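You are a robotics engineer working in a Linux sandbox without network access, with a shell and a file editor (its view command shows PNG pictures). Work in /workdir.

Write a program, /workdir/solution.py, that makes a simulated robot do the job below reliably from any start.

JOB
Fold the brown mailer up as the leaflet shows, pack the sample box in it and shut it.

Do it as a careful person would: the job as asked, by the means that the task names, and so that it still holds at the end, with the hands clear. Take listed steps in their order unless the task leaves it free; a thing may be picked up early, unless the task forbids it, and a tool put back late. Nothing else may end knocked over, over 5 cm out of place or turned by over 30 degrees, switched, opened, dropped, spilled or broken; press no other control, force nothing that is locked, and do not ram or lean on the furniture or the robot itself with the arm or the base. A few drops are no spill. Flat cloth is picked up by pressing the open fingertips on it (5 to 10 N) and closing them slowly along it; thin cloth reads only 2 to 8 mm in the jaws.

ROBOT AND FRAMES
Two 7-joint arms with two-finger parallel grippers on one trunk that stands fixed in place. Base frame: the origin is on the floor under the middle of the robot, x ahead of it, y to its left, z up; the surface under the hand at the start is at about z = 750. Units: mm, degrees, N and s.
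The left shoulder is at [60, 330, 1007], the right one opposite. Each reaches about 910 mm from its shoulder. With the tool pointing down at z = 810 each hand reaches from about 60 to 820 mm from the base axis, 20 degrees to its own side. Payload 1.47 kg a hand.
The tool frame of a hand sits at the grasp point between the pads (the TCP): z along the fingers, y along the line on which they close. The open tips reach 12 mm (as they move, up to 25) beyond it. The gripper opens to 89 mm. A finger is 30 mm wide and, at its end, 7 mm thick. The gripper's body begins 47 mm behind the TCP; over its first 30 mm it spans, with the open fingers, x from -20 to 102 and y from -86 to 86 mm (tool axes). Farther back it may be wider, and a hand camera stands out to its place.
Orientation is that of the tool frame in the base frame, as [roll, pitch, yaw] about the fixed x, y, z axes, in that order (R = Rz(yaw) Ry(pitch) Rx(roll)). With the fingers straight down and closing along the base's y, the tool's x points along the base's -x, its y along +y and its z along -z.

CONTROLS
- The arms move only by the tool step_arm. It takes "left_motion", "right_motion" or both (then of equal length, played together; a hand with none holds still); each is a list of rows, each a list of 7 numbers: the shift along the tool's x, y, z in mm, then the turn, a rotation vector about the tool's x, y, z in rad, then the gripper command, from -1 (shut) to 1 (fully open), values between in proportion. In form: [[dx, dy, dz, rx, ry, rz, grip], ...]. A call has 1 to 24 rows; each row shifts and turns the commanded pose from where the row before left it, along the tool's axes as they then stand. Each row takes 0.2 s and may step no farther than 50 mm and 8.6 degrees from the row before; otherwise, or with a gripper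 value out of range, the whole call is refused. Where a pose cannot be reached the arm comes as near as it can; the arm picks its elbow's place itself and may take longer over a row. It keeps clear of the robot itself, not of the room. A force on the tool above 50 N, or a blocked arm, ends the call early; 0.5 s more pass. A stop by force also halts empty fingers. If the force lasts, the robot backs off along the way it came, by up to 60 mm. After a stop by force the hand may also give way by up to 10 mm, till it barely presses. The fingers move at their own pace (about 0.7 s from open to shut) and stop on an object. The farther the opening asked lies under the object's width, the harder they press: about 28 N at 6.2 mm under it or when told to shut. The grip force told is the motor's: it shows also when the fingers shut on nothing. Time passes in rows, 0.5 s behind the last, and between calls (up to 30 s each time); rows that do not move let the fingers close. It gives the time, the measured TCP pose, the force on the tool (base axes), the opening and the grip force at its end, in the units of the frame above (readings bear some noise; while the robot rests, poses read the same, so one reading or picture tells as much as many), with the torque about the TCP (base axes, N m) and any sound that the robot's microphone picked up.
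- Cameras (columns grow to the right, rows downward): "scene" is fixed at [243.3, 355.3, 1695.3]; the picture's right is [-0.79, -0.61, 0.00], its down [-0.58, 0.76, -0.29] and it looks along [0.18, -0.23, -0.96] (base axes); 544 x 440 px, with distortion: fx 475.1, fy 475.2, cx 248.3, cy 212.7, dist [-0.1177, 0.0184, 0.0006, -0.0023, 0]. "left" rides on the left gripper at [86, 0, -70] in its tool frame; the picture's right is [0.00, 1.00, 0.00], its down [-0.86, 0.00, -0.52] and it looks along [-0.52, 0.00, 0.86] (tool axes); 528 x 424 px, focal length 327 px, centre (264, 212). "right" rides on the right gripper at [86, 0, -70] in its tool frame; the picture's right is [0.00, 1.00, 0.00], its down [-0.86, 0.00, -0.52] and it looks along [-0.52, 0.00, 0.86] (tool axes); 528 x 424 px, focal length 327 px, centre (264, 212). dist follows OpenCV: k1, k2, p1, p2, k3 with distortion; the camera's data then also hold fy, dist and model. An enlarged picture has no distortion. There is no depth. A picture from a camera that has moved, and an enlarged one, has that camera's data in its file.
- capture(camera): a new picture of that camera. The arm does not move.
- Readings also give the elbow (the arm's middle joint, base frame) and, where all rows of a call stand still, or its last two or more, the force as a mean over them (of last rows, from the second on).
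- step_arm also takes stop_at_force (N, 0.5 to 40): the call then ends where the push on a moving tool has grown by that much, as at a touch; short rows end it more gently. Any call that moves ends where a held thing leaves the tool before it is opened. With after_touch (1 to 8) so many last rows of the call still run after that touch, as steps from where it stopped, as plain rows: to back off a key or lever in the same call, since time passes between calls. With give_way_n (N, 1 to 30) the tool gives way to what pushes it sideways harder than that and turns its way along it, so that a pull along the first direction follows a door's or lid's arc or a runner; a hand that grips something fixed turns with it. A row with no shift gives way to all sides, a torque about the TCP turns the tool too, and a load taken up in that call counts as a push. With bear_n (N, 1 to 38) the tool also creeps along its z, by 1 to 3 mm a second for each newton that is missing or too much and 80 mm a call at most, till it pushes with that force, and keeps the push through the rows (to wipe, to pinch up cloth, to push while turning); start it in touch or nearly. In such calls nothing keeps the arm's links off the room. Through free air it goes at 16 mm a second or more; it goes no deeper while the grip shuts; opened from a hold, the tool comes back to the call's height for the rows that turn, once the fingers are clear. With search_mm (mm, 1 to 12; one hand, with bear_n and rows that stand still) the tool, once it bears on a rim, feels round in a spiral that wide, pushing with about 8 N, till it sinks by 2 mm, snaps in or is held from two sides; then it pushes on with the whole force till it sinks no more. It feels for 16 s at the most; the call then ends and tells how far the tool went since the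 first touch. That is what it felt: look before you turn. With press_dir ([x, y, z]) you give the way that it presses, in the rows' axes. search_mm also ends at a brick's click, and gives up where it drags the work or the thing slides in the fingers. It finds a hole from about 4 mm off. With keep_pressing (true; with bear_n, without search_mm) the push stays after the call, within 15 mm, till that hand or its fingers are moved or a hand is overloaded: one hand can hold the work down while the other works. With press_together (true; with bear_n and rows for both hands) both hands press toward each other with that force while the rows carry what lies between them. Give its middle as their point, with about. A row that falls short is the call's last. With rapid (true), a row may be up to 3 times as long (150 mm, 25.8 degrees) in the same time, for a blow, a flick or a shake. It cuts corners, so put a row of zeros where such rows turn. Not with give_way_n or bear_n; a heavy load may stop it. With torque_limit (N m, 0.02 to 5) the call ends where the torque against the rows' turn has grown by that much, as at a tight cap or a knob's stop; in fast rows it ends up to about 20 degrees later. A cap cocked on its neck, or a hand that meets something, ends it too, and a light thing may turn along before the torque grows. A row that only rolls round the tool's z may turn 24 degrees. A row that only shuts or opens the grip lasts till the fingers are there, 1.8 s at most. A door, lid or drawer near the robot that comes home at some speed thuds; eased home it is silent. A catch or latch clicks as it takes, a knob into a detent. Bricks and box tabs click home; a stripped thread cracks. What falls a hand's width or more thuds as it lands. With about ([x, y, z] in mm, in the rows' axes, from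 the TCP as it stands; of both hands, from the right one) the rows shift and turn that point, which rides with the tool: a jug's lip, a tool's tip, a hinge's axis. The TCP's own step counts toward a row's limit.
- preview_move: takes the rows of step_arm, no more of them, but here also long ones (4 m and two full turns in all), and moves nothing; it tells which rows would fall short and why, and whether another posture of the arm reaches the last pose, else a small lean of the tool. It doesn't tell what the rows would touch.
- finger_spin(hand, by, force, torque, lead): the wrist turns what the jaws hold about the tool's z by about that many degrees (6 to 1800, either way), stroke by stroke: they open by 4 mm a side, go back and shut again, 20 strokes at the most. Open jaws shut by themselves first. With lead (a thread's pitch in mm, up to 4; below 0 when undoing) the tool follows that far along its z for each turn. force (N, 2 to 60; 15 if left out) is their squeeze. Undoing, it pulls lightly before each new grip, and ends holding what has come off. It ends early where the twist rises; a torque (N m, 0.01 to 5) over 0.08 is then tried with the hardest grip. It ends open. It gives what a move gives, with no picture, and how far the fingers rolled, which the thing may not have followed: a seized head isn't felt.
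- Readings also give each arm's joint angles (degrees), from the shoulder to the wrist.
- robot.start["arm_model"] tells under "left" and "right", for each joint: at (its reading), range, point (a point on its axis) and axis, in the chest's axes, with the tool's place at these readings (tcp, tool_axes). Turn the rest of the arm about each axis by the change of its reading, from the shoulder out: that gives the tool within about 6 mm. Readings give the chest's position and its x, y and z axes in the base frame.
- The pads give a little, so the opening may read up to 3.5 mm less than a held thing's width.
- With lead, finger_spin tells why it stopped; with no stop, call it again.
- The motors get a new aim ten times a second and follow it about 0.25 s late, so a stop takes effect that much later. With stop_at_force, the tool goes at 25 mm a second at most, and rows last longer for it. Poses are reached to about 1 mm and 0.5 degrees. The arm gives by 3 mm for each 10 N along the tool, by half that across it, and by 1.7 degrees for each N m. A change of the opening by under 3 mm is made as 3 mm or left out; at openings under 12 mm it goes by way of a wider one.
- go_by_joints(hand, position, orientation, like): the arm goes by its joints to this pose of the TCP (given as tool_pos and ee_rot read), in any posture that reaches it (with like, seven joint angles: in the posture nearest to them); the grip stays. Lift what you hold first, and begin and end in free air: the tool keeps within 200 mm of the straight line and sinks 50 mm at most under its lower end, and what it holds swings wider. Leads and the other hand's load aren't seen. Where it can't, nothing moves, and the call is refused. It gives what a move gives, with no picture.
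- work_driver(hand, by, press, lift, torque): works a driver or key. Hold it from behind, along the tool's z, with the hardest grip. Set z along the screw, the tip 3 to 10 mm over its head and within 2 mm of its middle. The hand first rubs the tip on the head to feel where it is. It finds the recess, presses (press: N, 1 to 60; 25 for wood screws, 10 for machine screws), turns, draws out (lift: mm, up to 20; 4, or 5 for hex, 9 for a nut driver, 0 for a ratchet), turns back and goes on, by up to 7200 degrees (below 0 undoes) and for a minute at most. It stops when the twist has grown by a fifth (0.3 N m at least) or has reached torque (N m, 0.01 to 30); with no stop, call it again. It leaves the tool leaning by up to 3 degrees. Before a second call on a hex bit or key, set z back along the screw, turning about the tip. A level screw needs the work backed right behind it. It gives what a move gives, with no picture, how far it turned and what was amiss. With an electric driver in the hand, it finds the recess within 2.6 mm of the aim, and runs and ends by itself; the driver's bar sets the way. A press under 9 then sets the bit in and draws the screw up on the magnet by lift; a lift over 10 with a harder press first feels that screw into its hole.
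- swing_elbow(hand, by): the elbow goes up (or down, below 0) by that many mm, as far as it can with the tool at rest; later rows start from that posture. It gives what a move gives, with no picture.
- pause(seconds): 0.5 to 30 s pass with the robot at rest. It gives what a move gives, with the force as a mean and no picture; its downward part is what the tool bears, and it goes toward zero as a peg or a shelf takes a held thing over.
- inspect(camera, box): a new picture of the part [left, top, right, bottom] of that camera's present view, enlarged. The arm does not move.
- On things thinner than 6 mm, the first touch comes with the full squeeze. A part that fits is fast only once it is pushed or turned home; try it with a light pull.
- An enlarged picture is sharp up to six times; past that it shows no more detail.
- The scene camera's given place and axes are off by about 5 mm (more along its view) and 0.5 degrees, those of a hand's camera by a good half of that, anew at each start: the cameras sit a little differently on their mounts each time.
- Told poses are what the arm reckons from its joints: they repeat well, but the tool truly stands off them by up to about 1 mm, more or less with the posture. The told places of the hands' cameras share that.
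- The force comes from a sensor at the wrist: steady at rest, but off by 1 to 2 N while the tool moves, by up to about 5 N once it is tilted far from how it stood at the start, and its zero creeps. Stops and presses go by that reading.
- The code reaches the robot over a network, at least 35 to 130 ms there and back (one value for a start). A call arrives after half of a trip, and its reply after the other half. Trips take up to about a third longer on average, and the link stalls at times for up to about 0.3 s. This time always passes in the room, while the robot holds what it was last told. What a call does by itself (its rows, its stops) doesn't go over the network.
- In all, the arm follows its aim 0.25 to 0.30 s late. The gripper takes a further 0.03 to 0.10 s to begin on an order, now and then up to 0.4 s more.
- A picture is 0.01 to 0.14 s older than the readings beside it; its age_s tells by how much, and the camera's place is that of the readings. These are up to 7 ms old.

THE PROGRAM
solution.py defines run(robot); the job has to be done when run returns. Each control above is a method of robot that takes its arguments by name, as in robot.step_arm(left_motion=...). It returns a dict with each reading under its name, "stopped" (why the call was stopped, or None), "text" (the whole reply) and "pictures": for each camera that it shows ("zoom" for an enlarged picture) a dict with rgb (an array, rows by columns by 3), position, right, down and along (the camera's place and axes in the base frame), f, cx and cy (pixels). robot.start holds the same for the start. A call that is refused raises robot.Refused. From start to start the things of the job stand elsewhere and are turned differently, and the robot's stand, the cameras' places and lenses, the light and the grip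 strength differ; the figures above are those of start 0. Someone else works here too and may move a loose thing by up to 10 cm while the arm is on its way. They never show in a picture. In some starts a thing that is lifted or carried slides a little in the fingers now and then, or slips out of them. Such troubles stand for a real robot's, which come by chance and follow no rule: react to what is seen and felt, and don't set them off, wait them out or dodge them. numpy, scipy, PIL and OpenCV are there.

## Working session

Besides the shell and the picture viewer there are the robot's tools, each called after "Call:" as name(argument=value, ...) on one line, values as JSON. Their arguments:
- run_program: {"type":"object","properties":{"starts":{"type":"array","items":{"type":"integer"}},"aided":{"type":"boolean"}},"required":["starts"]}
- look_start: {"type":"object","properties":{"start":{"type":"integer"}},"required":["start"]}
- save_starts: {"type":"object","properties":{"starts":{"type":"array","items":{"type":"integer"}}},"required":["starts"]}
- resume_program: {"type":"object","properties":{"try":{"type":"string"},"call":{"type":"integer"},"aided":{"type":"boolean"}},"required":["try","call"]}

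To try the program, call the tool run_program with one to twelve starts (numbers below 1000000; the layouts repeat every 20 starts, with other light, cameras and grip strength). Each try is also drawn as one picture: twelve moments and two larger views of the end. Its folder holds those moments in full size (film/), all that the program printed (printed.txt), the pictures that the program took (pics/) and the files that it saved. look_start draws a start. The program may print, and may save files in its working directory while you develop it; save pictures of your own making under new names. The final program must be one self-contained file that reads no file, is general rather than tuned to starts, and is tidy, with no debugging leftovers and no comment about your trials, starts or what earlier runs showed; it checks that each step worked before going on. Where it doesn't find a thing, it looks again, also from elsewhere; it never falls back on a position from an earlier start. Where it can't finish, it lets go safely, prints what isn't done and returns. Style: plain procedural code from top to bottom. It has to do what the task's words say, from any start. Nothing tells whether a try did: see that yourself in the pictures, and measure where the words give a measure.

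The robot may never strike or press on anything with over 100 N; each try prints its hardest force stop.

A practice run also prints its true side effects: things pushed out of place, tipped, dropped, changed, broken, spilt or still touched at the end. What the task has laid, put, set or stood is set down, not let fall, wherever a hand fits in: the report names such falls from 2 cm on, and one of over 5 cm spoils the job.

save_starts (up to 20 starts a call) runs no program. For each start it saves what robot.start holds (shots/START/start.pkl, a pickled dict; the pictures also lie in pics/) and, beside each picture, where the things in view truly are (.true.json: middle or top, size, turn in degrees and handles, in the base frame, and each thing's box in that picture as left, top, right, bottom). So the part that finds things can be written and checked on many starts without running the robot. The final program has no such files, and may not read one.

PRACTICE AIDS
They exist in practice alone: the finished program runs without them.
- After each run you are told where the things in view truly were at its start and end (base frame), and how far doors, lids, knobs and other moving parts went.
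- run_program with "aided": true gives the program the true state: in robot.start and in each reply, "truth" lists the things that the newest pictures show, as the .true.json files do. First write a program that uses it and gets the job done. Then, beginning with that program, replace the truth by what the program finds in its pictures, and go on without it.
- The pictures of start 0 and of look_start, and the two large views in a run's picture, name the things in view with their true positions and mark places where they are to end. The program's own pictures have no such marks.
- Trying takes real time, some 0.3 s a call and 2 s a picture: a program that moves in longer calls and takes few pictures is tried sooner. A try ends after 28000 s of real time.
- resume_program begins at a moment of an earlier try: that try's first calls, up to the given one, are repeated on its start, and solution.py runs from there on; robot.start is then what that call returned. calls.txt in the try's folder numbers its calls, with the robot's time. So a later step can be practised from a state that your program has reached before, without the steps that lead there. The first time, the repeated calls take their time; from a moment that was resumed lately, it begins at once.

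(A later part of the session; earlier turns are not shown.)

```bash
cd /workdir; ls; wc -l src/*
```

```text
__pycache__
bak
dev
pics
runs
shots
solution.py
src
start0
tab.py
  340 src/a_core.py
  284 src/b_see.py
  181 src/b_tplace.py
  249 src/c_fold.py
   94 src/d_lid.py
   92 src/e_main.py
 1240 total
```

```bash
cd /workdir; cat src/a_core.py
```

```text
"""Fold the mailer, pack the sample box in it and shut it.

Lengths are in mm, angles in degrees. A side is 1 (left) or -1 (right). A waypoint is a hand's position, rotation
and opening. The mailer's frame has its origin under the middle of the base, u toward the lid and v to the left.
"""
import re

import cv2
import numpy as np
from scipy.optimize import least_squares
from scipy.spatial.transform import Rotation

HAND = {1: "left", -1: "right"}
CARD = 2.8           # the card's thickness
TABLE_HEIGHT = 750

machine = None
last = {}      # the newest readings
aim = {}       # side -> commanded (position, rotation, opening)
holding = {}   # side -> (force at rest, force to press with), while that hand holds the mailer down
sounds = []    # all that the microphone has picked up
seen = []      # the pictures of the latest look at the mailer
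mailer = {}    # the middle of its base (x, y, z), its yaw, the angle of each crease, and each hand camera's six errors


class Trouble(Exception):
    """A step that did not work."""


# ---------------------------------------------------------------- geometry

def vec(*values):
    return np.array(values, float)


def unit(v):
    return v / np.linalg.norm(v)


def cos(degrees):
    return np.cos(np.radians(degrees))


def sin(degrees):
    return np.sin(np.radians(degrees))


def turn(axis, degrees):
    return Rotation.from_euler(axis, degrees, degrees=True).as_matrix()


def wrap(degrees):
    return (degrees + 180) % 360 - 180


def tip(opening):
    """How far the fingertips stand beyond the TCP."""
    return np.sqrt(55 ** 2 - (opening / 2 - 8.9) ** 2) - 30.04


def leaning(forward, left, camera=180):
    """A tool that points down, its body leaning by these angles, its camera at this bearing."""
    z = -unit(vec(sin(forward) / cos(forward), sin(left) / cos(left), 1))
    x = vec(cos(camera), sin(camera), 0)
    x = unit(x - z * (x @ z))
    return np.column_stack([x, np.cross(z, x), z])


def placed(point, rotation, opening, x=0.0, y=0.0):
    """The waypoint that brings the spot (x, y) of the fingertips' plane to a point of the base frame."""
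    return point - rotation @ vec(x, y, tip(opening)), rotation, opening


def origin():
    return vec(mailer["x"], mailer["y"], mailer["z"])


def on_mailer(point, rotation, opening, x=0.0, y=0.0):
    """As placed, with point and rotation in the mailer's frame."""
    frame = turn("z", mailer["yaw"])
    return placed(origin() + frame @ np.asarray(point, float), frame @ rotation, opening, x, y)


def in_mailer(point):
    return turn("z", mailer["yaw"]).T @ (point - origin())


# ---------------------------------------------------------------- moving

def noted(reply):
    if "left_tool_pos" in reply:
        last.clear()
        last.update(reply)
    sounds.extend(re.findall(r"\w+", " ".join(re.findall(r"heard: (.*)", reply.get("text", "")))))
    return reply


def measured(side):
    hand = HAND[side]
    return vec(*last[hand + "_tool_pos"]), Rotation.from_euler("xyz", last[hand + "_ee_rot"], degrees=True).as_matrix()


def fingertip(side, x=0.0, y=0.0):
    position, rotation = measured(side)
    return position + rotation @ vec(x, y, tip(aim[side][2]))


def force(side):
    return vec(*last.get(HAND[side] + "_mean force", last[HAND[side] + "_wrist_force"]))


def width(side):
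    return last[HAND[side] + "_width"]


def wait(seconds):
    noted(machine.pause(seconds=seconds))


def split(start, waypoints, mm, degrees):
    """Poses, one for each row, that lead through the waypoints."""
    poses = []
    for end in waypoints:
        swing = Rotation.from_matrix(start[1].T @ end[1]).as_rotvec()
        count = int(np.ceil(max(np.linalg.norm(end[0] - start[0]) / mm, np.degrees(np.linalg.norm(swing)) / degrees, 1) - 1e-6))
        for part in np.arange(1, count + 1) / count:
            poses.append((start[0] + part * (end[0] - start[0]),
                          start[1] @ Rotation.from_rotvec(part * swing).as_matrix(),
                          start[2] + part * (end[2] - start[2])))
        start = end
    return poses


def rows(start, poses):
    result = []
    for pose in poses:
        shift = start[1].T @ (pose[0] - start[0])
        swing = Rotation.from_matrix(start[1].T @ pose[1]).as_rotvec()
        result.append([float(value) for value in (*shift, *swing, np.clip(pose[2] / 44.35 - 1, -1, 1))])
        start = pose
    return result


def go(side, *waypoints, mm=30, degrees=8, rest=0, **options):
    """Move one hand through the waypoints. Tells whether it stopped at the force that the options ask for."""
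    poses = split(aim[side], waypoints, mm, degrees)
    poses += poses[-1:] * rest
    while poses:
        reply = noted(machine.step_arm(**{HAND[side] + "_motion": rows(aim[side], poses[:24])}, **options))
        stopped = reply["stopped"]
        if not stopped and "out of reach" not in reply["text"]:
            aim[side] = poses[:24][-1]
            poses = poses[24:]
            continue
        row = re.search(r"row (\d+)", stopped or reply["text"])
        done = min(int(row.group(1)), len(poses)) if row else 1
        aim[side] = (*measured(side), poses[done - 1][2])
        trace("stop", stopped or [l for l in reply["text"].split("\n") if "out of reach" in l])
        if not stopped:
            raise Trouble(f"the {HAND[side]} hand cannot reach its pose")
        if "as much as was asked" not in stopped and "left the tool" not in stopped:
            raise Trouble(f"the {HAND[side]} hand ran into something")
        if -side in holding:    # any stop makes the other hand give way
            wait(1)
            press(-side)
        if "as much as was asked" in stopped:
            return True
        poses = split(aim[side], poses[done:done + 1], mm, degrees) + poses[done + 1:]
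    return False


def go_together(poses, **options):
    """Move the hands through their poses, one for each row."""
    for first in range(0, max(map(len, poses.values())), 24):
        reply = noted(machine.step_arm(**{HAND[side] + "_motion": rows(aim[side], poses[side][first:first + 24]) for side in poses}, **options))
        if reply["stopped"] or "out of reach" in reply["text"]:
            trace("stop", reply["stopped"] or [l for l in reply["text"].split("\n") if "out of reach" in l])
            aim.update({side: (*measured(side), aim[side][2]) for side in poses})
            raise Trouble("the hands cannot move together")
        aim.update({side: poses[side][first:first + 24][-1] for side in poses})


def shifted(side, shift, opening=None):
    position, rotation, now = aim[side]
    return position + np.asarray(shift, float), rotation, now if opening is None else opening


def insist(side, waypoint):
    """Go to a waypoint against a springy load, making up for what the arm gives."""
    at_rest = force(side)
    go(side, waypoint, mm=6, rest=2)
    for _ in range(4):
        missing = waypoint[0] - measured(side)[0]
        if np.linalg.norm(missing) < 1 or np.linalg.norm(force(side) - at_rest) > 20:
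            return
        go(side, shifted(side, missing), mm=3, rest=2)


def set_opening(side, opening):
    go(side, shifted(side, (0, 0, 0), opening), rest=3)


def kinematics(side, joints):
    """The tool's position and rotation at these joint angles, and how they change with each angle."""
    model = machine.start["arm_model"][HAND[side]]
    shift, rotation, points, axes = vec(*last["chest position"]), np.array(last["chest axes"]).T, [], []
    for point, axis, change in zip(np.array(model["point"]), np.array(model["axis"]), np.radians(joints - model["at"])):
        points.append(shift + rotation @ point)
        axes.append(rotation @ axis)
        step = cv2.Rodrigues(axis * change)[0]
        shift, rotation = shift + rotation @ (point - step @ point), rotation @ step
    position = shift + rotation @ model["tcp"]
    rates = np.hstack([np.cross(axes, position - points) / 1000, axes]).T
    return position, rotation @ np.array(model["tool_axes"]).T, rates


def solve(side, joints, pose, tries):
    """The joint angles next to the given ones that reach a pose, or None."""
    for _ in range(tries):
        position, rotation, rates = kinematics(side, joints)
        error = np.r_[(pose[0] - position) / 1000, Rotation.from_matrix(pose[1] @ rotation.T).as_rotvec()]
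        if np.abs(error).max() < 1e-3:
            return joints
        step = np.degrees(rates.T @ np.linalg.solve(rates @ rates.T + 1e-4 * np.eye(6), error))
        joints = joints + step * min(1, 20 / np.abs(step).max())
    return None


def posture_for(side, path):
    """The cost and the joint angles of the posture from which the arm follows a path most easily."""
    low, high = np.array(machine.start["arm_model"][HAND[side]]["range"]).T
    poses = split(path[0], path[1:], 40, 10)
    best = np.inf, None
    bearing = np.degrees(np.arctan2(330 - side * path[0][0][1], path[0][0][0]))
    for swivel in (0, 20, 40, 60, 80, 100):
        first = solve(side, vec(bearing + swivel, -15 - swivel / 2, -swivel, 120, -swivel / 2, 70, -90), path[0], 60)
        if first is None:
            continue
        first[6] = wrap(first[6])
        track = [first]
        for pose in poses:
            track.append(solve(side, track[-1], pose, 8))
            if track[-1] is None:
                break
        else:
            margin = min((track - low).min(), (high - track).min())
            cost = 3 * max(20 - margin, 0) + 0.1 * np.abs(np.diff(track, axis=0)).sum() + 0.2 * abs(swivel - 40)
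            if margin > 0 and cost < best[0]:
                best = cost, first
    return best


def overhead(side, waypoint):
    """The same pose, higher than anything of the job, and drawn in where the arm would be at full stretch."""
    position, rotation, opening = waypoint
    stretch = (position - 300 * rotation[:, 2])[:2] - vec(60, 330 * side)
    drawn_in = position[:2] - unit(stretch) * max(np.linalg.norm(stretch) - 630, 0)
    return vec(*drawn_in, max(position[2], mailer["z"] + 285)), rotation, opening


def travel(side, *path):
    """Go by the joints, high above the table, to the start of a path, in a posture that suits all of the path."""
    position, rotation, opening = overhead(side, path[0])
    _, posture = posture_for(side, [overhead(side, path[0]), *path])
    if posture is None:
        raise Trouble(f"the {HAND[side]} hand cannot reach its work")
    if aim[side][0][2] < position[2] - 5:
        go(side, overhead(side, aim[side]), mm=45)
    angles = Rotation.from_matrix(rotation).as_euler("xyz", degrees=True)
    if np.linalg.norm(position - aim[side][0]) > 1 or not np.allclose(rotation, aim[side][1], atol=0.01):
        try:
            noted(machine.go_by_joints(hand=HAND[side], position=position.tolist(), orientation=angles.tolist(), like=posture.tolist()))
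        except machine.Refused as refusal:
            raise Trouble(f"the {HAND[side]} hand finds no way to its work: {refusal}")
    aim[side] = position, rotation, aim[side][2]
    if opening != aim[side][2]:
        set_opening(side, opening)


def drawn_back(waypoint, back=0, up=0):
    position, rotation, opening = waypoint
    return position - back * rotation[:, 2] + vec(0, 0, up), rotation, opening


def approach(side, path, back=0, up=0):
    """Come to the start of a path from this far back along the fingers, or from above, feeling for anything in the way."""
    travel(side, drawn_back(path[0], back, up), *path)
    go(side, drawn_back(path[0], back, up))
    if go(side, path[0], mm=5, rest=2, stop_at_force=7):
        raise Trouble(f"something is in the way of the {HAND[side]} hand")


def touch_down(side, depth=10):
    """Lower the hand till it feels the surface."""
    if not go(side, shifted(side, (0, 0, -depth)), mm=0.5, stop_at_force=3):
        raise Trouble(f"the {HAND[side]} hand finds no surface under it")


def press(side):
    """Bring a holding hand to its force."""
    at_rest, wanted = holding[side]
    for _ in range(12):
        felt = force(side) - at_rest
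        step = (felt - vec(0, 0, wanted)) / vec(2.2, 2.2, 3.6)
        if np.abs(step).max() < 1.1 and felt[2] > 0.75 * wanted:
            return
        touching = felt[2] > 1.5
        go(side, shifted(side, step if touching else (0, 0, step[2])), mm=2 if touching else 0.8, rest=2)
    raise Trouble(f"the {HAND[side]} hand cannot hold the mailer down")


def hold(side, u, v, forward, outward, newtons=26, height=CARD, opening=0, camera=180):
    """Hold the mailer down, the fingertips' lowest corner at (u, v, height)."""
    rotation = leaning(forward, side * outward, camera)
    corner = -np.sign(rotation[2, :2].round(3)) * (15, opening / 2 + 7)
    approach(side, [on_mailer((u, v, height + 3), rotation, opening, *corner)], up=60)
    holding[side] = force(side), newtons
    press(side)


def let_go(side):
    holding.pop(side, None)
    go(side, shifted(side, (0, 0, 12)), mm=4)
    go(side, shifted(side, (0, 0, 100)))


def recover(trouble):
    """Tell what went wrong and draw the hands back, the working one first."""
    print("Trouble:", trouble)
    trace("recover", trouble)
    for side in sorted(HAND, key=lambda side: side in holding):
        holding.pop(side, None)
        if aim[side][0][2] < mailer["z"] + 250:
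            try:
                if last[HAND[side] + "_gripper_force"] > 5 and width(side) > 2:
                    set_opening(side, min(width(side) + 15, 88))
                go(side, shifted(side, -25 * aim[side][1][:, 2]), mm=5)
                go(side, shifted(side, -70 * aim[side][1][:, 2]), mm=15)
            except Trouble as further:
                print("Trouble:", further)
```

```bash
cd /workdir; cat src/c_fold.py
```

```text
# ---------------------------------------------------------------- folding

FRONT = dict(bearing=180, aside=50, opening=60, camera=180, table=0)    # how the right hand meets the front edge


def edge_pose(flap, lead, lift, out, height, lean):
    """Both fingers' narrow sides at a flap's edge, one of them `lead` ahead of the other and `lift` above it."""
    outward = vec(cos(flap["bearing"]), sin(flap["bearing"]), 0)
    along = np.cross(vec(0, 0, 1), outward)
    span = flap["opening"] + 7
    across = unit(along * np.sqrt(span ** 2 - lead ** 2 - lift ** 2) - outward * lead + vec(0, 0, lift))
    z = -outward * sin(lean) - vec(0, 0, cos(lean))
    z = unit(z - across * (z @ across))
    x = np.cross(across, z)
    x *= np.sign(x @ vec(cos(flap["camera"]), sin(flap["camera"]), 0))
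    point = outward * (flap["hinge"] + out) + along * flap["aside"] + vec(0, 0, flap["table"] + height)
    return on_mailer(point, np.column_stack([x, np.cross(z, x), z]), flap["opening"], -15 * np.sign(x @ outward))


def on_arc(flap, angle, radius, lean, below=0.0):
    """The fingers' tips on a flap's outer face, this far from its crease, when it stands at this angle."""
    out = radius * cos(angle) + CARD / 2 * sin(angle) - below * sin(lean)
    height = radius * sin(angle) + CARD / 2 * (1 - cos(angle)) - below * cos(lean)
    return edge_pose(flap, 0, 0, out, height, lean)


def get_under(side, flap, holder, rest_of_path=()):
    """Get the fingers under a flat flap: one lifts its edge by friction, the other takes it over from lower down."""
    edge, bite = flap["length"], flap["bite"]
    outward = vec(cos(flap["bearing"]), sin(flap["bearing"]), 0)
    approach(side, [edge_pose(flap, 3, -1, edge + 9, 4, -2), *rest_of_path], up=60)
    touch_down(side)
    hold(-side, *holder)
    x = -15 * np.sign(aim[side][1][:, 0] @ turn("z", mailer["yaw"]) @ outward)
    flap["table"] = in_mailer(fingertip(side, x))[2] - 0.7
    go(side, edge_pose(flap, 3, -1, edge + 1.5 - bite, 0.5, -2), mm=2, rest=2)
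    trace("push", flap["table"])
    go(side, edge_pose(flap, 3, 7, edge + 1 - bite, 4.5, -2),
       edge_pose(flap, -2.5, 7, edge + 1 - bite, 4.5, -2),
       edge_pose(flap, -2.5, 0, edge + 1 - bite, 1, -2),
       edge_pose(flap, 0, 0, edge - bite, 1, -2), mm=2, degrees=3, rest=2)
    trace("under")


def against(point, normal, rotation, opening=0):
    """The fingertips' foremost corner on a face of the mailer, given by a point and its outward normal."""
    local = rotation.T @ normal
    return on_mailer(point, rotation, opening, -15 * np.sign(local[0]), -(opening / 2 + 7) * np.sign(local[1]))


def crease_back_wall():
    """Break the back wall's crease by raising the base. The blank afterwards rests on its lid, the base aslant."""
    flap = dict(FRONT, hinge=-56.5, length=166.2, bite=6.0)
    get_under(-1, flap, (98, 45, 22, 20, 26, CARD, 0, 90))
    for angle, radius in ((4, 161), (8, 162), (15, 163), (25, 165), (35, 166), (45, 166), (60, 166), (75, 166), (88, 166)):
        go(-1, on_arc(flap, angle, radius, -2, min(angle, 12)), mm=8, rest=2)
    trace("up")
    wait(5)
    go(-1, *[on_arc(flap, angle, 166, -2, 12) for angle in (75, 60, 45, 35)], mm=8, rest=2)
    go(-1, shifted(-1, (-10, 0, 0)), shifted(-1, (-10, 0, 100)))
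    let_go(1)
    trace("creased")


def over_base(tilt, gap):
    """Shut fingers just above the middle of the base, when it is tilted by this angle."""
    normal = vec(sin(tilt), 0, cos(tilt))
    point = vec(56.5, 0, CARD / 2) + 70 * vec(-cos(tilt), 0, sin(tilt)) + (CARD / 2 + gap) * normal
    return against(point, normal, leaning(tilt - 10, 20, 0))


def crease_front_wall():
    """Break the front wall's crease, the left fingers backing the tilted base."""
    tilt = mailer["base"]
    flap = dict(FRONT, aside=0, hinge=113 * cos(tilt) - 56.5, table=113 * sin(tilt))
    path = [on_arc(flap, angle, radius, -2, 14) for angle, radius in ((tilt - 10, 66), (tilt, 53), (60, 52), (80, 54), (100, 56), (115, 56))]
    approach(-1, path, up=60)
    approach(1, [over_base(tilt, 1)], back=60)
    go(-1, *path[1:], mm=3, rest=2)
    trace("bent")
    wait(5)
    go(-1, *path[-2::-1], mm=5)
    go(-1, shifted(-1, (0, 0, 80)))
    go(1, drawn_back(aim[1], 80), mm=10)
    trace("creased")


def tip_onto_base():
    path = [over_base(tilt, 3) for tilt in np.linspace(mailer["base"] + 4, 0, 6)]
    approach(1, path, back=60)
    go(1, *path, mm=3, rest=2)
    trace("tipped")
    let_go(1)


def fold_front_wall():
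    """Fold the front wall so far over that it springs back to upright."""
    flap = dict(FRONT, hinge=56.5)
    path = [on_arc(flap, *key) for key in ((8, 62, -2, 6), (10, 48, -2, 6), (25, 47, -2, 6), (35, 47, -2, 6), (50, 47, -2, 6), (70, 49, -2, 6))]
    path += [on_arc(flap, angle, 44, 0) for angle in (90, 100, 110, 120, 130, 140, 155)]
    approach(-1, path, up=60)
    hold(1, 22, 45, 0, 30)
    go(-1, *path[1:-1], mm=5, rest=2)
    insist(-1, path[-1])
    wait(25)
    trace("over")
    go(-1, *[on_arc(flap, angle, 44, 0) for angle in range(150, 79, -10)], mm=8)
    go(-1, shifted(-1, (-10, 0, 0)), shifted(-1, (-10, 0, 100)))
    let_go(1)


def behind_lid(angle, radius, v, forward, left):
    normal = vec(sin(angle), 0, -cos(angle))
    point = vec(56.5, v, CARD / 2) + radius * vec(cos(angle), 0, sin(angle)) + CARD / 2 * normal
    return against(point, normal, leaning(forward, left))


def fold_back_wall():
    """Fold the back wall so far over that it springs back to upright."""
    keys = ((20, 176, -135, -15, -52), (20, 176, -66, -15, -52), (45, 178, -62, 0, -55), (70, 180, -58, 5, -55), (90, 180, -55, 15, -50),
            (105, 160, -45, 25, -38), (120, 110, -35, 25, -22), (132, 44, -30, 24, -10), (140, 44, -30, 15, 0), (150, 44, -30, 15, 0))
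    path = [behind_lid(*key) for key in keys]
    hold(1, 0, 180, 0, 15)
    approach(-1, path, up=60)
    go(-1, *path[1:-1], mm=15)
    insist(-1, path[-1])
    wait(25)
    trace("held")
    go(-1, *path[-2:2:-1], behind_lid(65, 190, -120, 5, -55), mm=15)
    let_go(1)


def behind_ear(side, end, angle, radius, forward, outward, hinge=(57.5, 94.5, 6)):
    """Shut fingers, low down, on the outer face of an ear (end: -1 front, 1 back) that is folded by this angle."""
    normal = vec(end * cos(angle), side * sin(angle), 0)
    point = vec(hinge[0] * end, hinge[1] * side, 0) + radius * vec(-end * sin(angle), side * cos(angle), 0) + CARD / 2 * normal
    position, rotation, opening = against(point, normal, leaning(forward, side * outward))
    lowest = min((position + rotation @ vec(x, y, tip(0)))[2] for x in (-15, 15) for y in (-7, 7))
    return position + vec(0, 0, mailer["z"] + hinge[2] - lowest), rotation, opening


def fold_ear(side, end):
    if end > 0:
        keys = ((-45, 45, 0, 42), (0, 40, 0, 40), (50, 40, -12, 35), (75, 40, -20, 25), (90, 40, -24, 18), (125, 40, -22, 8), (162, 42, -22, 0))
    else:
        keys = ((-45, 42, -5, 10), (0, 40, -5, 10), (45, 42, -5, 10), (75, 48, 0, 10), (105, 28, 0, 5), (125, 33, 0, 0), (140, 40, 0, 0), (162, 42, 2, 0))
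    path = [behind_ear(side, end, *key) for key in keys]
    clear = path[0][0] + turn("z", mailer["yaw"]) @ vec(25 * end, 0, 0), *path[0][1:]
    approach(side, [clear, *path], back=110)
    go(side, *path, mm=8, rest=2)
    trace("ear in")
    wait(10)
    go(side, *path[-2:2:-1], mm=8)
    go(side, drawn_back(path[3], 110), mm=20)


def fold_ears(side):
    hold(-side, 0, -180 * side, 0, 15)
    if mailer[HAND[side] + " back ear"] < 60:
        fold_ear(side, 1)
    fold_ear(side, -1)
    let_go(-side)


def before_lid(angle):
    normal = vec(-sin(angle), 0, cos(angle))
    return against(vec(56.5, -40, CARD / 2) + 185 * vec(cos(angle), 0, sin(angle)) + CARD / 2 * normal, normal, leaning(-25, -10))


def set_walls():
    """Ease the front wall upright, and the back wall to just short of it, so that the sides pass the ears and the wings."""
    back = mailer["back wall"]
    hold(1, 0, 180, 0, 15)
    for start, end in ([on_mailer((u, -40, 35), leaning(0, 0), 0, -15) for u in (-85, -56)],
                       (behind_lid(back - 8, 185, -40, 0, -10), behind_lid(88, 185, -40, 0, -10)) if back < 87.5 else (before_lid(back + 8), before_lid(88))):
        approach(-1, [start, end], up=50)
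        go(-1, end, mm=6, rest=3)
        trace("nudge")
        go(-1, start, mm=6)
    let_go(1)
    mailer["front wall"] = 90


def over_side(side, angle, radius, lean):
    """Shut fingers on the inner wall, bent over the upright outer wall by this angle."""
    normal = vec(0, side * cos(angle), sin(angle))
    point = vec(-20, 96 * side, 57) + radius * vec(0, -side * sin(angle), cos(angle)) + 3 * normal
    return against(point + vec(7, 0, 0), normal + vec(-1e-3, 0, 0), leaning(0, side * lean, -90 * side))


def astride(side, v, z, lean, opening):
    """Open fingers across a side wall, the outer one's tip at (v, z)."""
    return on_mailer((-18, side * v, z), leaning(0, side * lean), opening, 0, side * opening / 2)


def raise_side(side):
    flap = dict(bearing=90 * side, hinge=98, length=114.7, aside=0, opening=53, camera=-90 * side, table=0, bite=4.0)
    get_under(side, flap, (-32, -15 * side, -3, 20), [on_arc(flap, 30, 113, 38), over_side(side, 30, 48, 30), over_side(side, 110, 36, 32)])
    for key in ((4, 111, 0, 7), (8, 112, 15, 10), (15, 113, 30, 12), (30, 113, 38, 15), (50, 100, 38, 0)):
        go(side, on_arc(flap, *key), mm=5, degrees=4)
    flap.update(opening=0, aside=20 * side)
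    for key in ((65, 85, 35), (80, 80, 30), (92, 85, 30)):
        go(side, on_arc(flap, *key), mm=8)
    go(side, *[over_side(side, *key) for key in ((5, 46, 30), (30, 48, 30), (55, 48, 30), (70, 24, 32), (90, 34, 32), (110, 36, 32))], mm=8, rest=2)
    trace("prefold")
    wait(15)
    go(side, *[over_side(side, *key) for key in ((90, 34, 32), (70, 24, 32), (55, 48, 30), (30, 48, 30), (0, 48, 30))], mm=8)
    go(side, shifted(side, (0, 50 * side, 10)), mm=8)
    trace("raised")


def roll_side(side):
    """Turn the inner wall down over the ears, lifting it at the end so that its tabs pass over the base."""
    keys = ((128, 25, 55, 85), (100, 32, 55, 80), (100, 35, 45, 60), (100, 32, 30, 48), (100, 25, 15, 42), (100, 14, 5, 36), (100, 8, 0, 30))
    path = [astride(side, *key) for key in keys]
    approach(side, path, back=70)
    go(side, *path[1:], mm=5, degrees=4, rest=2)
    trace("rolled", width(side))
    go(side, astride(side, 100, 12, 0, 24), astride(side, 99.5, 24, 0, 12), mm=1.5)


def press_tabs(side):
    """Pinch the double wall and bear down on it, which drives the tabs into their slots; then press its top level."""
    go(side, astride(side, 95, 24, 0, 0), mm=1.5, rest=3)
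    trace("pinched", width(side))
    go(side, astride(side, 95, 11, 0, 0), mm=1, rest=3)
    trace("pushed")
    go(side, astride(side, 95, 15, 0, 0), astride(side, 110, 15, 0, 30), rest=3)
    trace("open")
    top = lambda z: on_mailer((-18, 94.7 * side, z), leaning(0, 0), 0)
    go(side, astride(side, 110, 70, 0, 30), mm=15)
    go(side, top(70), rest=3)
    go(side, top(59), mm=4)
    go(side, top(47), mm=1, rest=2)
    trace("top")
    go(side, top(70), mm=4)


def close_side(side):
    """Raise a side, roll it over the ears and lock it."""
    if mailer[HAND[side] + " outer wall"] < 80:
        raise_side(side)
    else:
        hold(-side, -32, -15 * side, -3, 20)
    roll_side(side)
    let_go(-side)
    press_tabs(side)
```

```bash
cd /workdir; cat src/b_see.py
```

```text
# ---------------------------------------------------------------- the mailer's shape

def list_panels():
    """name -> (parent, a point of its crease, the axis that it folds up about, the corners of its two faces)."""
    mirrored = lambda outline, side=-1: [(u, side * v) for u, v in outline]
    whole = lambda half: half + mirrored(half)
    ear = [(3.3, 94.5), (3.3, 143.7), (7.3, 147.7), (35.5, 147.7), (49.5, 123), (51, 94.5)]
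    panels = {"base": (None, (56.5, 0), (0, 1), whole([(-56.5, 98), (56.5, 98)])),
              "front wall": ("base", (-56.5, 0), (0, 1), whole([(-109.7, 95.5), (-56.5, 95.5)])),
              "back wall": (None, (56.5, 0), (0, -1), whole([(56.5, 95.5), (110, 95.5)])),
              "lid": ("back wall", (110, 0), (0, -1), whole([(110, 88), (219.5, 88)])),
              "tuck flap": ("lid", (219.5, 0), (0, -1), whole([(219.5, 82.8), (245, 82.8), (260, 76), (266.7, 60)]))}
    for side, hand in HAND.items():
        for name, parent, crease, outline in (
                ("front ear", "front wall", 94.5, [(-56.5 - u, v) for u, v in ear]),
                ("back ear", "back wall", 94.5, [(56.5 + u, v) for u, v in ear]),
                ("outer wall", "base", 98, [(u, v) for u in (-58.2, 58.2) for v in (98, 151.5)]),
                ("wall top", hand + " outer wall", 151.5, [(u, v) for u in (-54.2, 54.2) for v in (151.5, 158)]),
                ("inner wall", hand + " wall top", 158, [(-54, 158), (54, 158), (-51, 209.7), (51, 209.7), (-41, 212.7), (41, 212.7)]),
                ("wing", "lid", 87, [(112.5, 87), (114, 93), (124, 109), (137, 120), (159, 131.3), (198, 131.3), (213, 87)])):
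            panels[f"{hand} {name}"] = parent, (0, side * crease), (side, 0), mirrored(outline, side)
    return {name: (parent, vec(*crease, CARD / 2), vec(*axis, 0), np.array([(u, v, z) for u, v in outline for z in (0, CARD)]))
            for name, (parent, crease, axis, outline) in panels.items()}


PANELS = list_panels()
PANEL_ENDS = np.cumsum([len(panel[3]) for panel in PANELS.values()])


def corners(state):
    """Where the corners of all panels are in the base frame."""
    frames, points = {None: (vec(state["x"], state["y"], state["z"]), turn("z", state["yaw"]))}, []
    for name, (parent, crease, axis, outline) in PANELS.items():
        shift, rotation = frames[parent]
        fold = cv2.Rodrigues(axis * np.radians(state[name]))[0]
        frames[name] = shift + rotation @ (crease - fold @ crease), rotation @ fold
        points.append(frames[name][0] + outline @ frames[name][1].T)
    return np.vstack(points)


# ---------------------------------------------------------------- seeing

TABLE_COLOUR = vec(82, 109, 98)


def picture(side):
    """A hand camera's picture, its pixels sorted by colour."""
    return sorted_by_colour(dict(noted(machine.capture(camera=HAND[side]))["pictures"][HAND[side]], side=side))


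def sorted_by_colour(view):
    rgb = cv2.GaussianBlur(view["rgb"].astype(np.float32), (0, 0), 0.8)
    greenish = rgb[rgb[..., 1] > rgb[..., 0] + 8]
    gains = (TABLE_COLOUR / np.median(greenish, axis=0)) ** 0.7 if len(greenish) > 5000 else np.ones(3)
    red, green, blue = cv2.split(np.minimum(rgb * gains / gains.min(), 255))
    total = red + green + blue + 1
    view["warmth"] = red - blue
    view["card"] = red - blue > np.where(green > 245, 22, np.maximum(0.095 * total, 16))    # overexposed card is pale
    view["blue"] = (blue - green > 0.07 * total) & (blue - green > 18)
    view["table"] = (green - red > 0.025 * total) & (green - red > 6) & ~view["blue"]
    view["white"] = ~(view["card"] | view["blue"] | view["table"]) & (total > 420)
    return view


def project(view, points, state):
    """The columns and rows at which a view shows points, allowing for how its camera sits on the mount."""
    error = vec(*[state.get((view["side"], axis), 0) for axis in range(6)])
    axes = np.column_stack([view["right"], view["down"], view["along"]])
    local = ((points - view["position"]) @ axes - error[:3]) @ cv2.Rodrigues(np.radians(error[3:]))[0]
    return local[..., :2] / np.maximum(local[..., 2:], 1) * view["f"] + vec(view["cx"], view["cy"]) - 0.5


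def sampled(image, pixels):
    pixels = pixels.astype(np.float32)
    return cv2.remap(image.astype(np.float32), pixels[..., 0], pixels[..., 1], cv2.INTER_LINEAR)


def silhouette(view, pixels):
    """The picture's area that the panels cover, and the numbers of the corners round each panel."""
    mask, rims = np.zeros(view["card"].shape, np.uint8), []
    for numbers in np.split(np.arange(len(pixels)), PANEL_ENDS[:-1]):
        rims.append(numbers[cv2.convexHull(pixels[numbers].astype(np.float32), returnPoints=False)[:, 0]])
        cv2.fillConvexPoly(mask, np.round(pixels[rims[-1]] * 16).astype(np.int32), 1, shift=4)
    return mask, rims


def overlap(views, state):
    """How many more card pixels than others lie where the mailer would be in this state."""
    points, count = corners(state), 0
    for view in views:
        mask = silhouette(view, project(view, points, state))[0] > 0
        count += np.count_nonzero(mask & view["card"]) - np.count_nonzero(mask & (view["table"] | view["white"]))
    return count


def search(views, creases):
    """Roughly match the mailer's place and these creases to the pictures; in doubt keep what is expected."""
    expected = dict(mailer)
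    doubt = lambda state: sum(abs(state[name] - expected[name]) for name in creases)
    merit = lambda state: overlap(views, state) - 2 * doubt(state)
    for step in (16, 8, 4):
        for _ in range(12):
            nearby = [{**mailer, key: mailer[key] + sign * size} for key, size in (("x", step), ("y", step), ("yaw", step / 3)) for sign in (-1, 1)]
            best = max([mailer, *nearby], key=merit)
            if best is mailer:
                break
            mailer.update(best)
        for name in creases:
            angles = range(-46, 91 if name == "lid" else 131, 8) if step > 4 else mailer[name] + vec(-6, -3, 3, 6)
            mailer.update(max([mailer, *[{**mailer, name: angle} for angle in angles]], key=merit))


def edge_marks(view, reach):
    """Spots on the mailer's expected outline (two corners, the part between them, the normal) and the edges next to them."""
    pixels = project(view, corners(mailer), mailer)
    mask, rims = silhouette(view, pixels)
    spots = [(first, second, part) for rim in rims for first, second in zip(rim, np.roll(rim, -1))
             for length in [np.linalg.norm(pixels[second] - pixels[first])] for part in np.arange(3, min(length, 600) - 2.5, 4) / length]
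    first, second, part = [np.array(column) for column in zip(*spots)]
    along = pixels[second] - pixels[first]
    spot = pixels[first] + part[:, None] * along
    normal = along[:, ::-1] * vec(1, -1) / np.linalg.norm(along, axis=1)[:, None]
    offsets = np.arange(-reach, reach + 0.1, 0.25)
    line = spot[:, None] + offsets[:, None] * normal[:, None]
    beside = lambda image, shift: sampled(image, line + shift * normal[:, None])
    drop = beside(view["warmth"], -1) - beside(view["warmth"], 1)
    drop *= (beside(view["card"], -2.5) > 0.5) & (beside(view["table"] | view["white"], 2.5) > 0.5)
    best = np.argmax(drop * (1 - 0.4 * np.abs(offsets) / reach), axis=1)
    outer = sampled(mask, spot[:, None] + vec(2, 4)[:, None] * normal[:, None]).max(axis=1) < 0.5
    keep = outer & (drop.max(axis=1) > 12) & (np.abs(offsets[best]) < reach)
    return first[keep], second[keep], part[keep, None], normal[keep], line[np.arange(len(best)), best][keep]


def adjust(views, spreads):
    """Fit the values named in spreads to the edges in the pictures. Tells how many edge spots then agree."""
    expected, spread = vec(*[mailer.get(key, 0) for key in spreads]), vec(*spreads.values())

    def errors(values):
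        state = {**mailer, **dict(zip(spreads, values))}
        points, result = corners(state), [(values - expected) / spread]
        for view, (first, second, part, normal, edge) in zip(views, marks):
            pixels = project(view, points, state)
            result.append((((1 - part) * pixels[first] + part * pixels[second] - edge) * normal).sum(axis=1))
        return np.concatenate(result)

    values = expected
    for reach in (12, 8, 5, 3, 3):
        marks = [edge_marks(view, reach) for view in views]
        values = least_squares(errors, values, loss="cauchy", f_scale=reach / 4, max_nfev=8).x
        mailer.update(zip(spreads, values))
    return np.count_nonzero(np.abs(errors(values)[len(values):]) < 1)


MAP = np.stack(np.meshgrid(np.arange(0, 1000, 4.0), np.arange(-800, 800, 4.0), indexing="ij"), axis=-1)


def mapped(views, colour, height=0):
    """Which cells of the map show a colour, on a level above the table."""
    points = np.dstack([MAP, np.full(MAP.shape[:2], mailer["z"] + height)])
    return np.any([sampled(view[colour], project(view, points, mailer)) > 0.5 for view in views], axis=0)


def find_blank(views):
    """Find the flat blank anywhere on the table."""
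    evidence = np.where(mapped(views, "table"), -1, mapped(views, "card")).astype(np.float32)
    best = -np.inf, None
    for yaw in range(-180, 180, 4):
        cells = corners({**mailer, "x": 320, "y": 320, "yaw": yaw})[:, 1::-1] / 4
        inside = np.zeros((161, 161), np.float32)
        for outline in np.split(np.round(cells).astype(np.int32), PANEL_ENDS[:-1]):
            cv2.fillConvexPoly(inside, cv2.convexHull(outline), 1)
        pattern = 2 * inside - cv2.dilate(inside, np.ones((17, 17)))
        match = cv2.filter2D(evidence, -1, pattern / np.abs(pattern).sum(), borderType=cv2.BORDER_CONSTANT)
        if match.max() > best[0]:
            best = match.max(), dict(zip("xy", MAP.reshape(-1, 2)[match.argmax()]), yaw=yaw)
    trace("blank", *best)
    if best[0] < 0.6:
        return False
    mailer.update(best[1])
    return adjust(views, {"x": 10, "y": 10, "yaw": 5}) > 100


def find_sample(views, near=None, floor=0):
    """The middle and the bearing of the blue and white sample box, or None."""
    found = []
    for view in views:
        blue = mapped([view], "blue", floor + 16)
        count, labels = cv2.connectedComponents((blue | mapped([view], "white", floor + 16)).astype(np.uint8))
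        for label in range(1, count):
            cells = MAP[labels == label].astype(np.float32)
            if len(cells) < 100 or cv2.contourArea(cv2.convexHull(cells)) < 4500 or not 0.05 < blue[labels == label].mean() < 0.85:
                continue
            middle, (length, depth), bearing = cv2.minAreaRect(cells)
            if length < depth:
                length, depth, bearing = depth, length, bearing + 90
            if 100 < length < 140 and 42 < depth < 80 and (near is None or np.linalg.norm(middle - near) < 150):
                found.append((length + 2 * depth, vec(*middle), bearing))
    trace("samples", found)
    return min(found, key=lambda option: option[0])[1:] if found else None


def looking(eye, target, bearing):
    """The waypoint from which a hand's camera looks at a target, the picture's top toward this bearing."""
    along = unit(target - eye)
    up = vec(cos(bearing), sin(bearing), 0)
    up = unit(up - along * (up @ along))
    x, z = unit(0.86 * up - 0.52 * along), unit(0.52 * up + 0.86 * along)
    rotation = np.column_stack([x, np.cross(z, x), z])
    return eye - rotation @ vec(86, 0, -70), rotation, 88


def survey(attempt=0):
    """Pictures of the whole table; each further attempt is from other places."""
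    ahead, aside = ((0, 0), (110, 60), (0, 170))[attempt % 3]
    for side in sorted(HAND, key=lambda side: -side * aim[side][0][1]):
        y = side * (210 + aside)
        travel(side, looking(vec(250 + ahead, y, mailer["z"] + 480), vec(420 + ahead, y, mailer["z"]), 180 + 15 * side))
    wait(0.5)
    return [picture(side) for side in HAND]


def stand_back(side, attempt=0):
    """Bring a hand to where it is out of the way and sees the mailer."""
    eye = origin() + vec(-130, 230 * side, 380) + attempt * vec(50, 20 * side, 30)
    travel(side, looking(eye, origin() + vec(25, 0, 40), 180 + 20 * side))


def stand_low(side, attempt=0):
    """Bring a hand to where it sees the mailer from the side, so that the lid shows against the table."""
    eye = origin() + vec(-50, 300 * side, 200) + attempt * vec(30, 10 * side, 20)
    waypoint = looking(eye, origin() + vec(0, 60 * side, 20), 90 * side)
    travel(side, waypoint)
    go(side, waypoint)


def calibrate():
    """Find how the hand cameras sit on their mounts, by looking at the flat blank from several sides."""
    middle, views = origin() + vec(45, 0, 0), []
    stand_back(1)
    stand_back(-1)
    for side in HAND:
        for eye, bearing in ((vec(0, 230 * side, 390), 90 * side), (vec(-30, 40 * side, 430), -90 * side)):
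            travel(side, looking(middle + eye, middle, bearing))
            wait(0.5)
            views.append(picture(side))
        stand_back(side)
        wait(0.5)
        views.append(picture(side))
    mounts = {(side, axis): 3 if axis < 3 else 0.4 for side in HAND for axis in range(6)}
    keep(views)
    if adjust(views, {"x": 10, "y": 10, "yaw": 5, **mounts}) < 400:
        raise Trouble("the pictures of the blank do not agree")
    adjust(views[2::3], mounts)
    trace("calibrated", vec(*[mailer[key] for key in mounts]))


def fit(views, creases):
    """Fit the mailer's place and these creases to the pictures. Tells how many edge spots agree."""
    search(views, creases)
    return adjust(views, {"x": 10, "y": 10, "yaw": 5, **dict.fromkeys(creases, 10)})


def look(expected, stand=stand_back):
    """Find anew the mailer's place and some of its creases, given the angles that these should have now."""
    before = {**mailer, **expected}
    for attempt in range(3):
        try:
            for side in HAND:
                stand(side, attempt)
        except Trouble as trouble:
            recover(trouble)
            continue
        wait(0.5)
        seen[:] = [picture(side) for side in HAND]
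        keep(seen, expected)
        mailer.update(before)
        count = fit(seen, expected)
        compare(count)
        if count > 80:
            return
        mailer.update(before)
    raise Trouble("the mailer is not to be seen")
```

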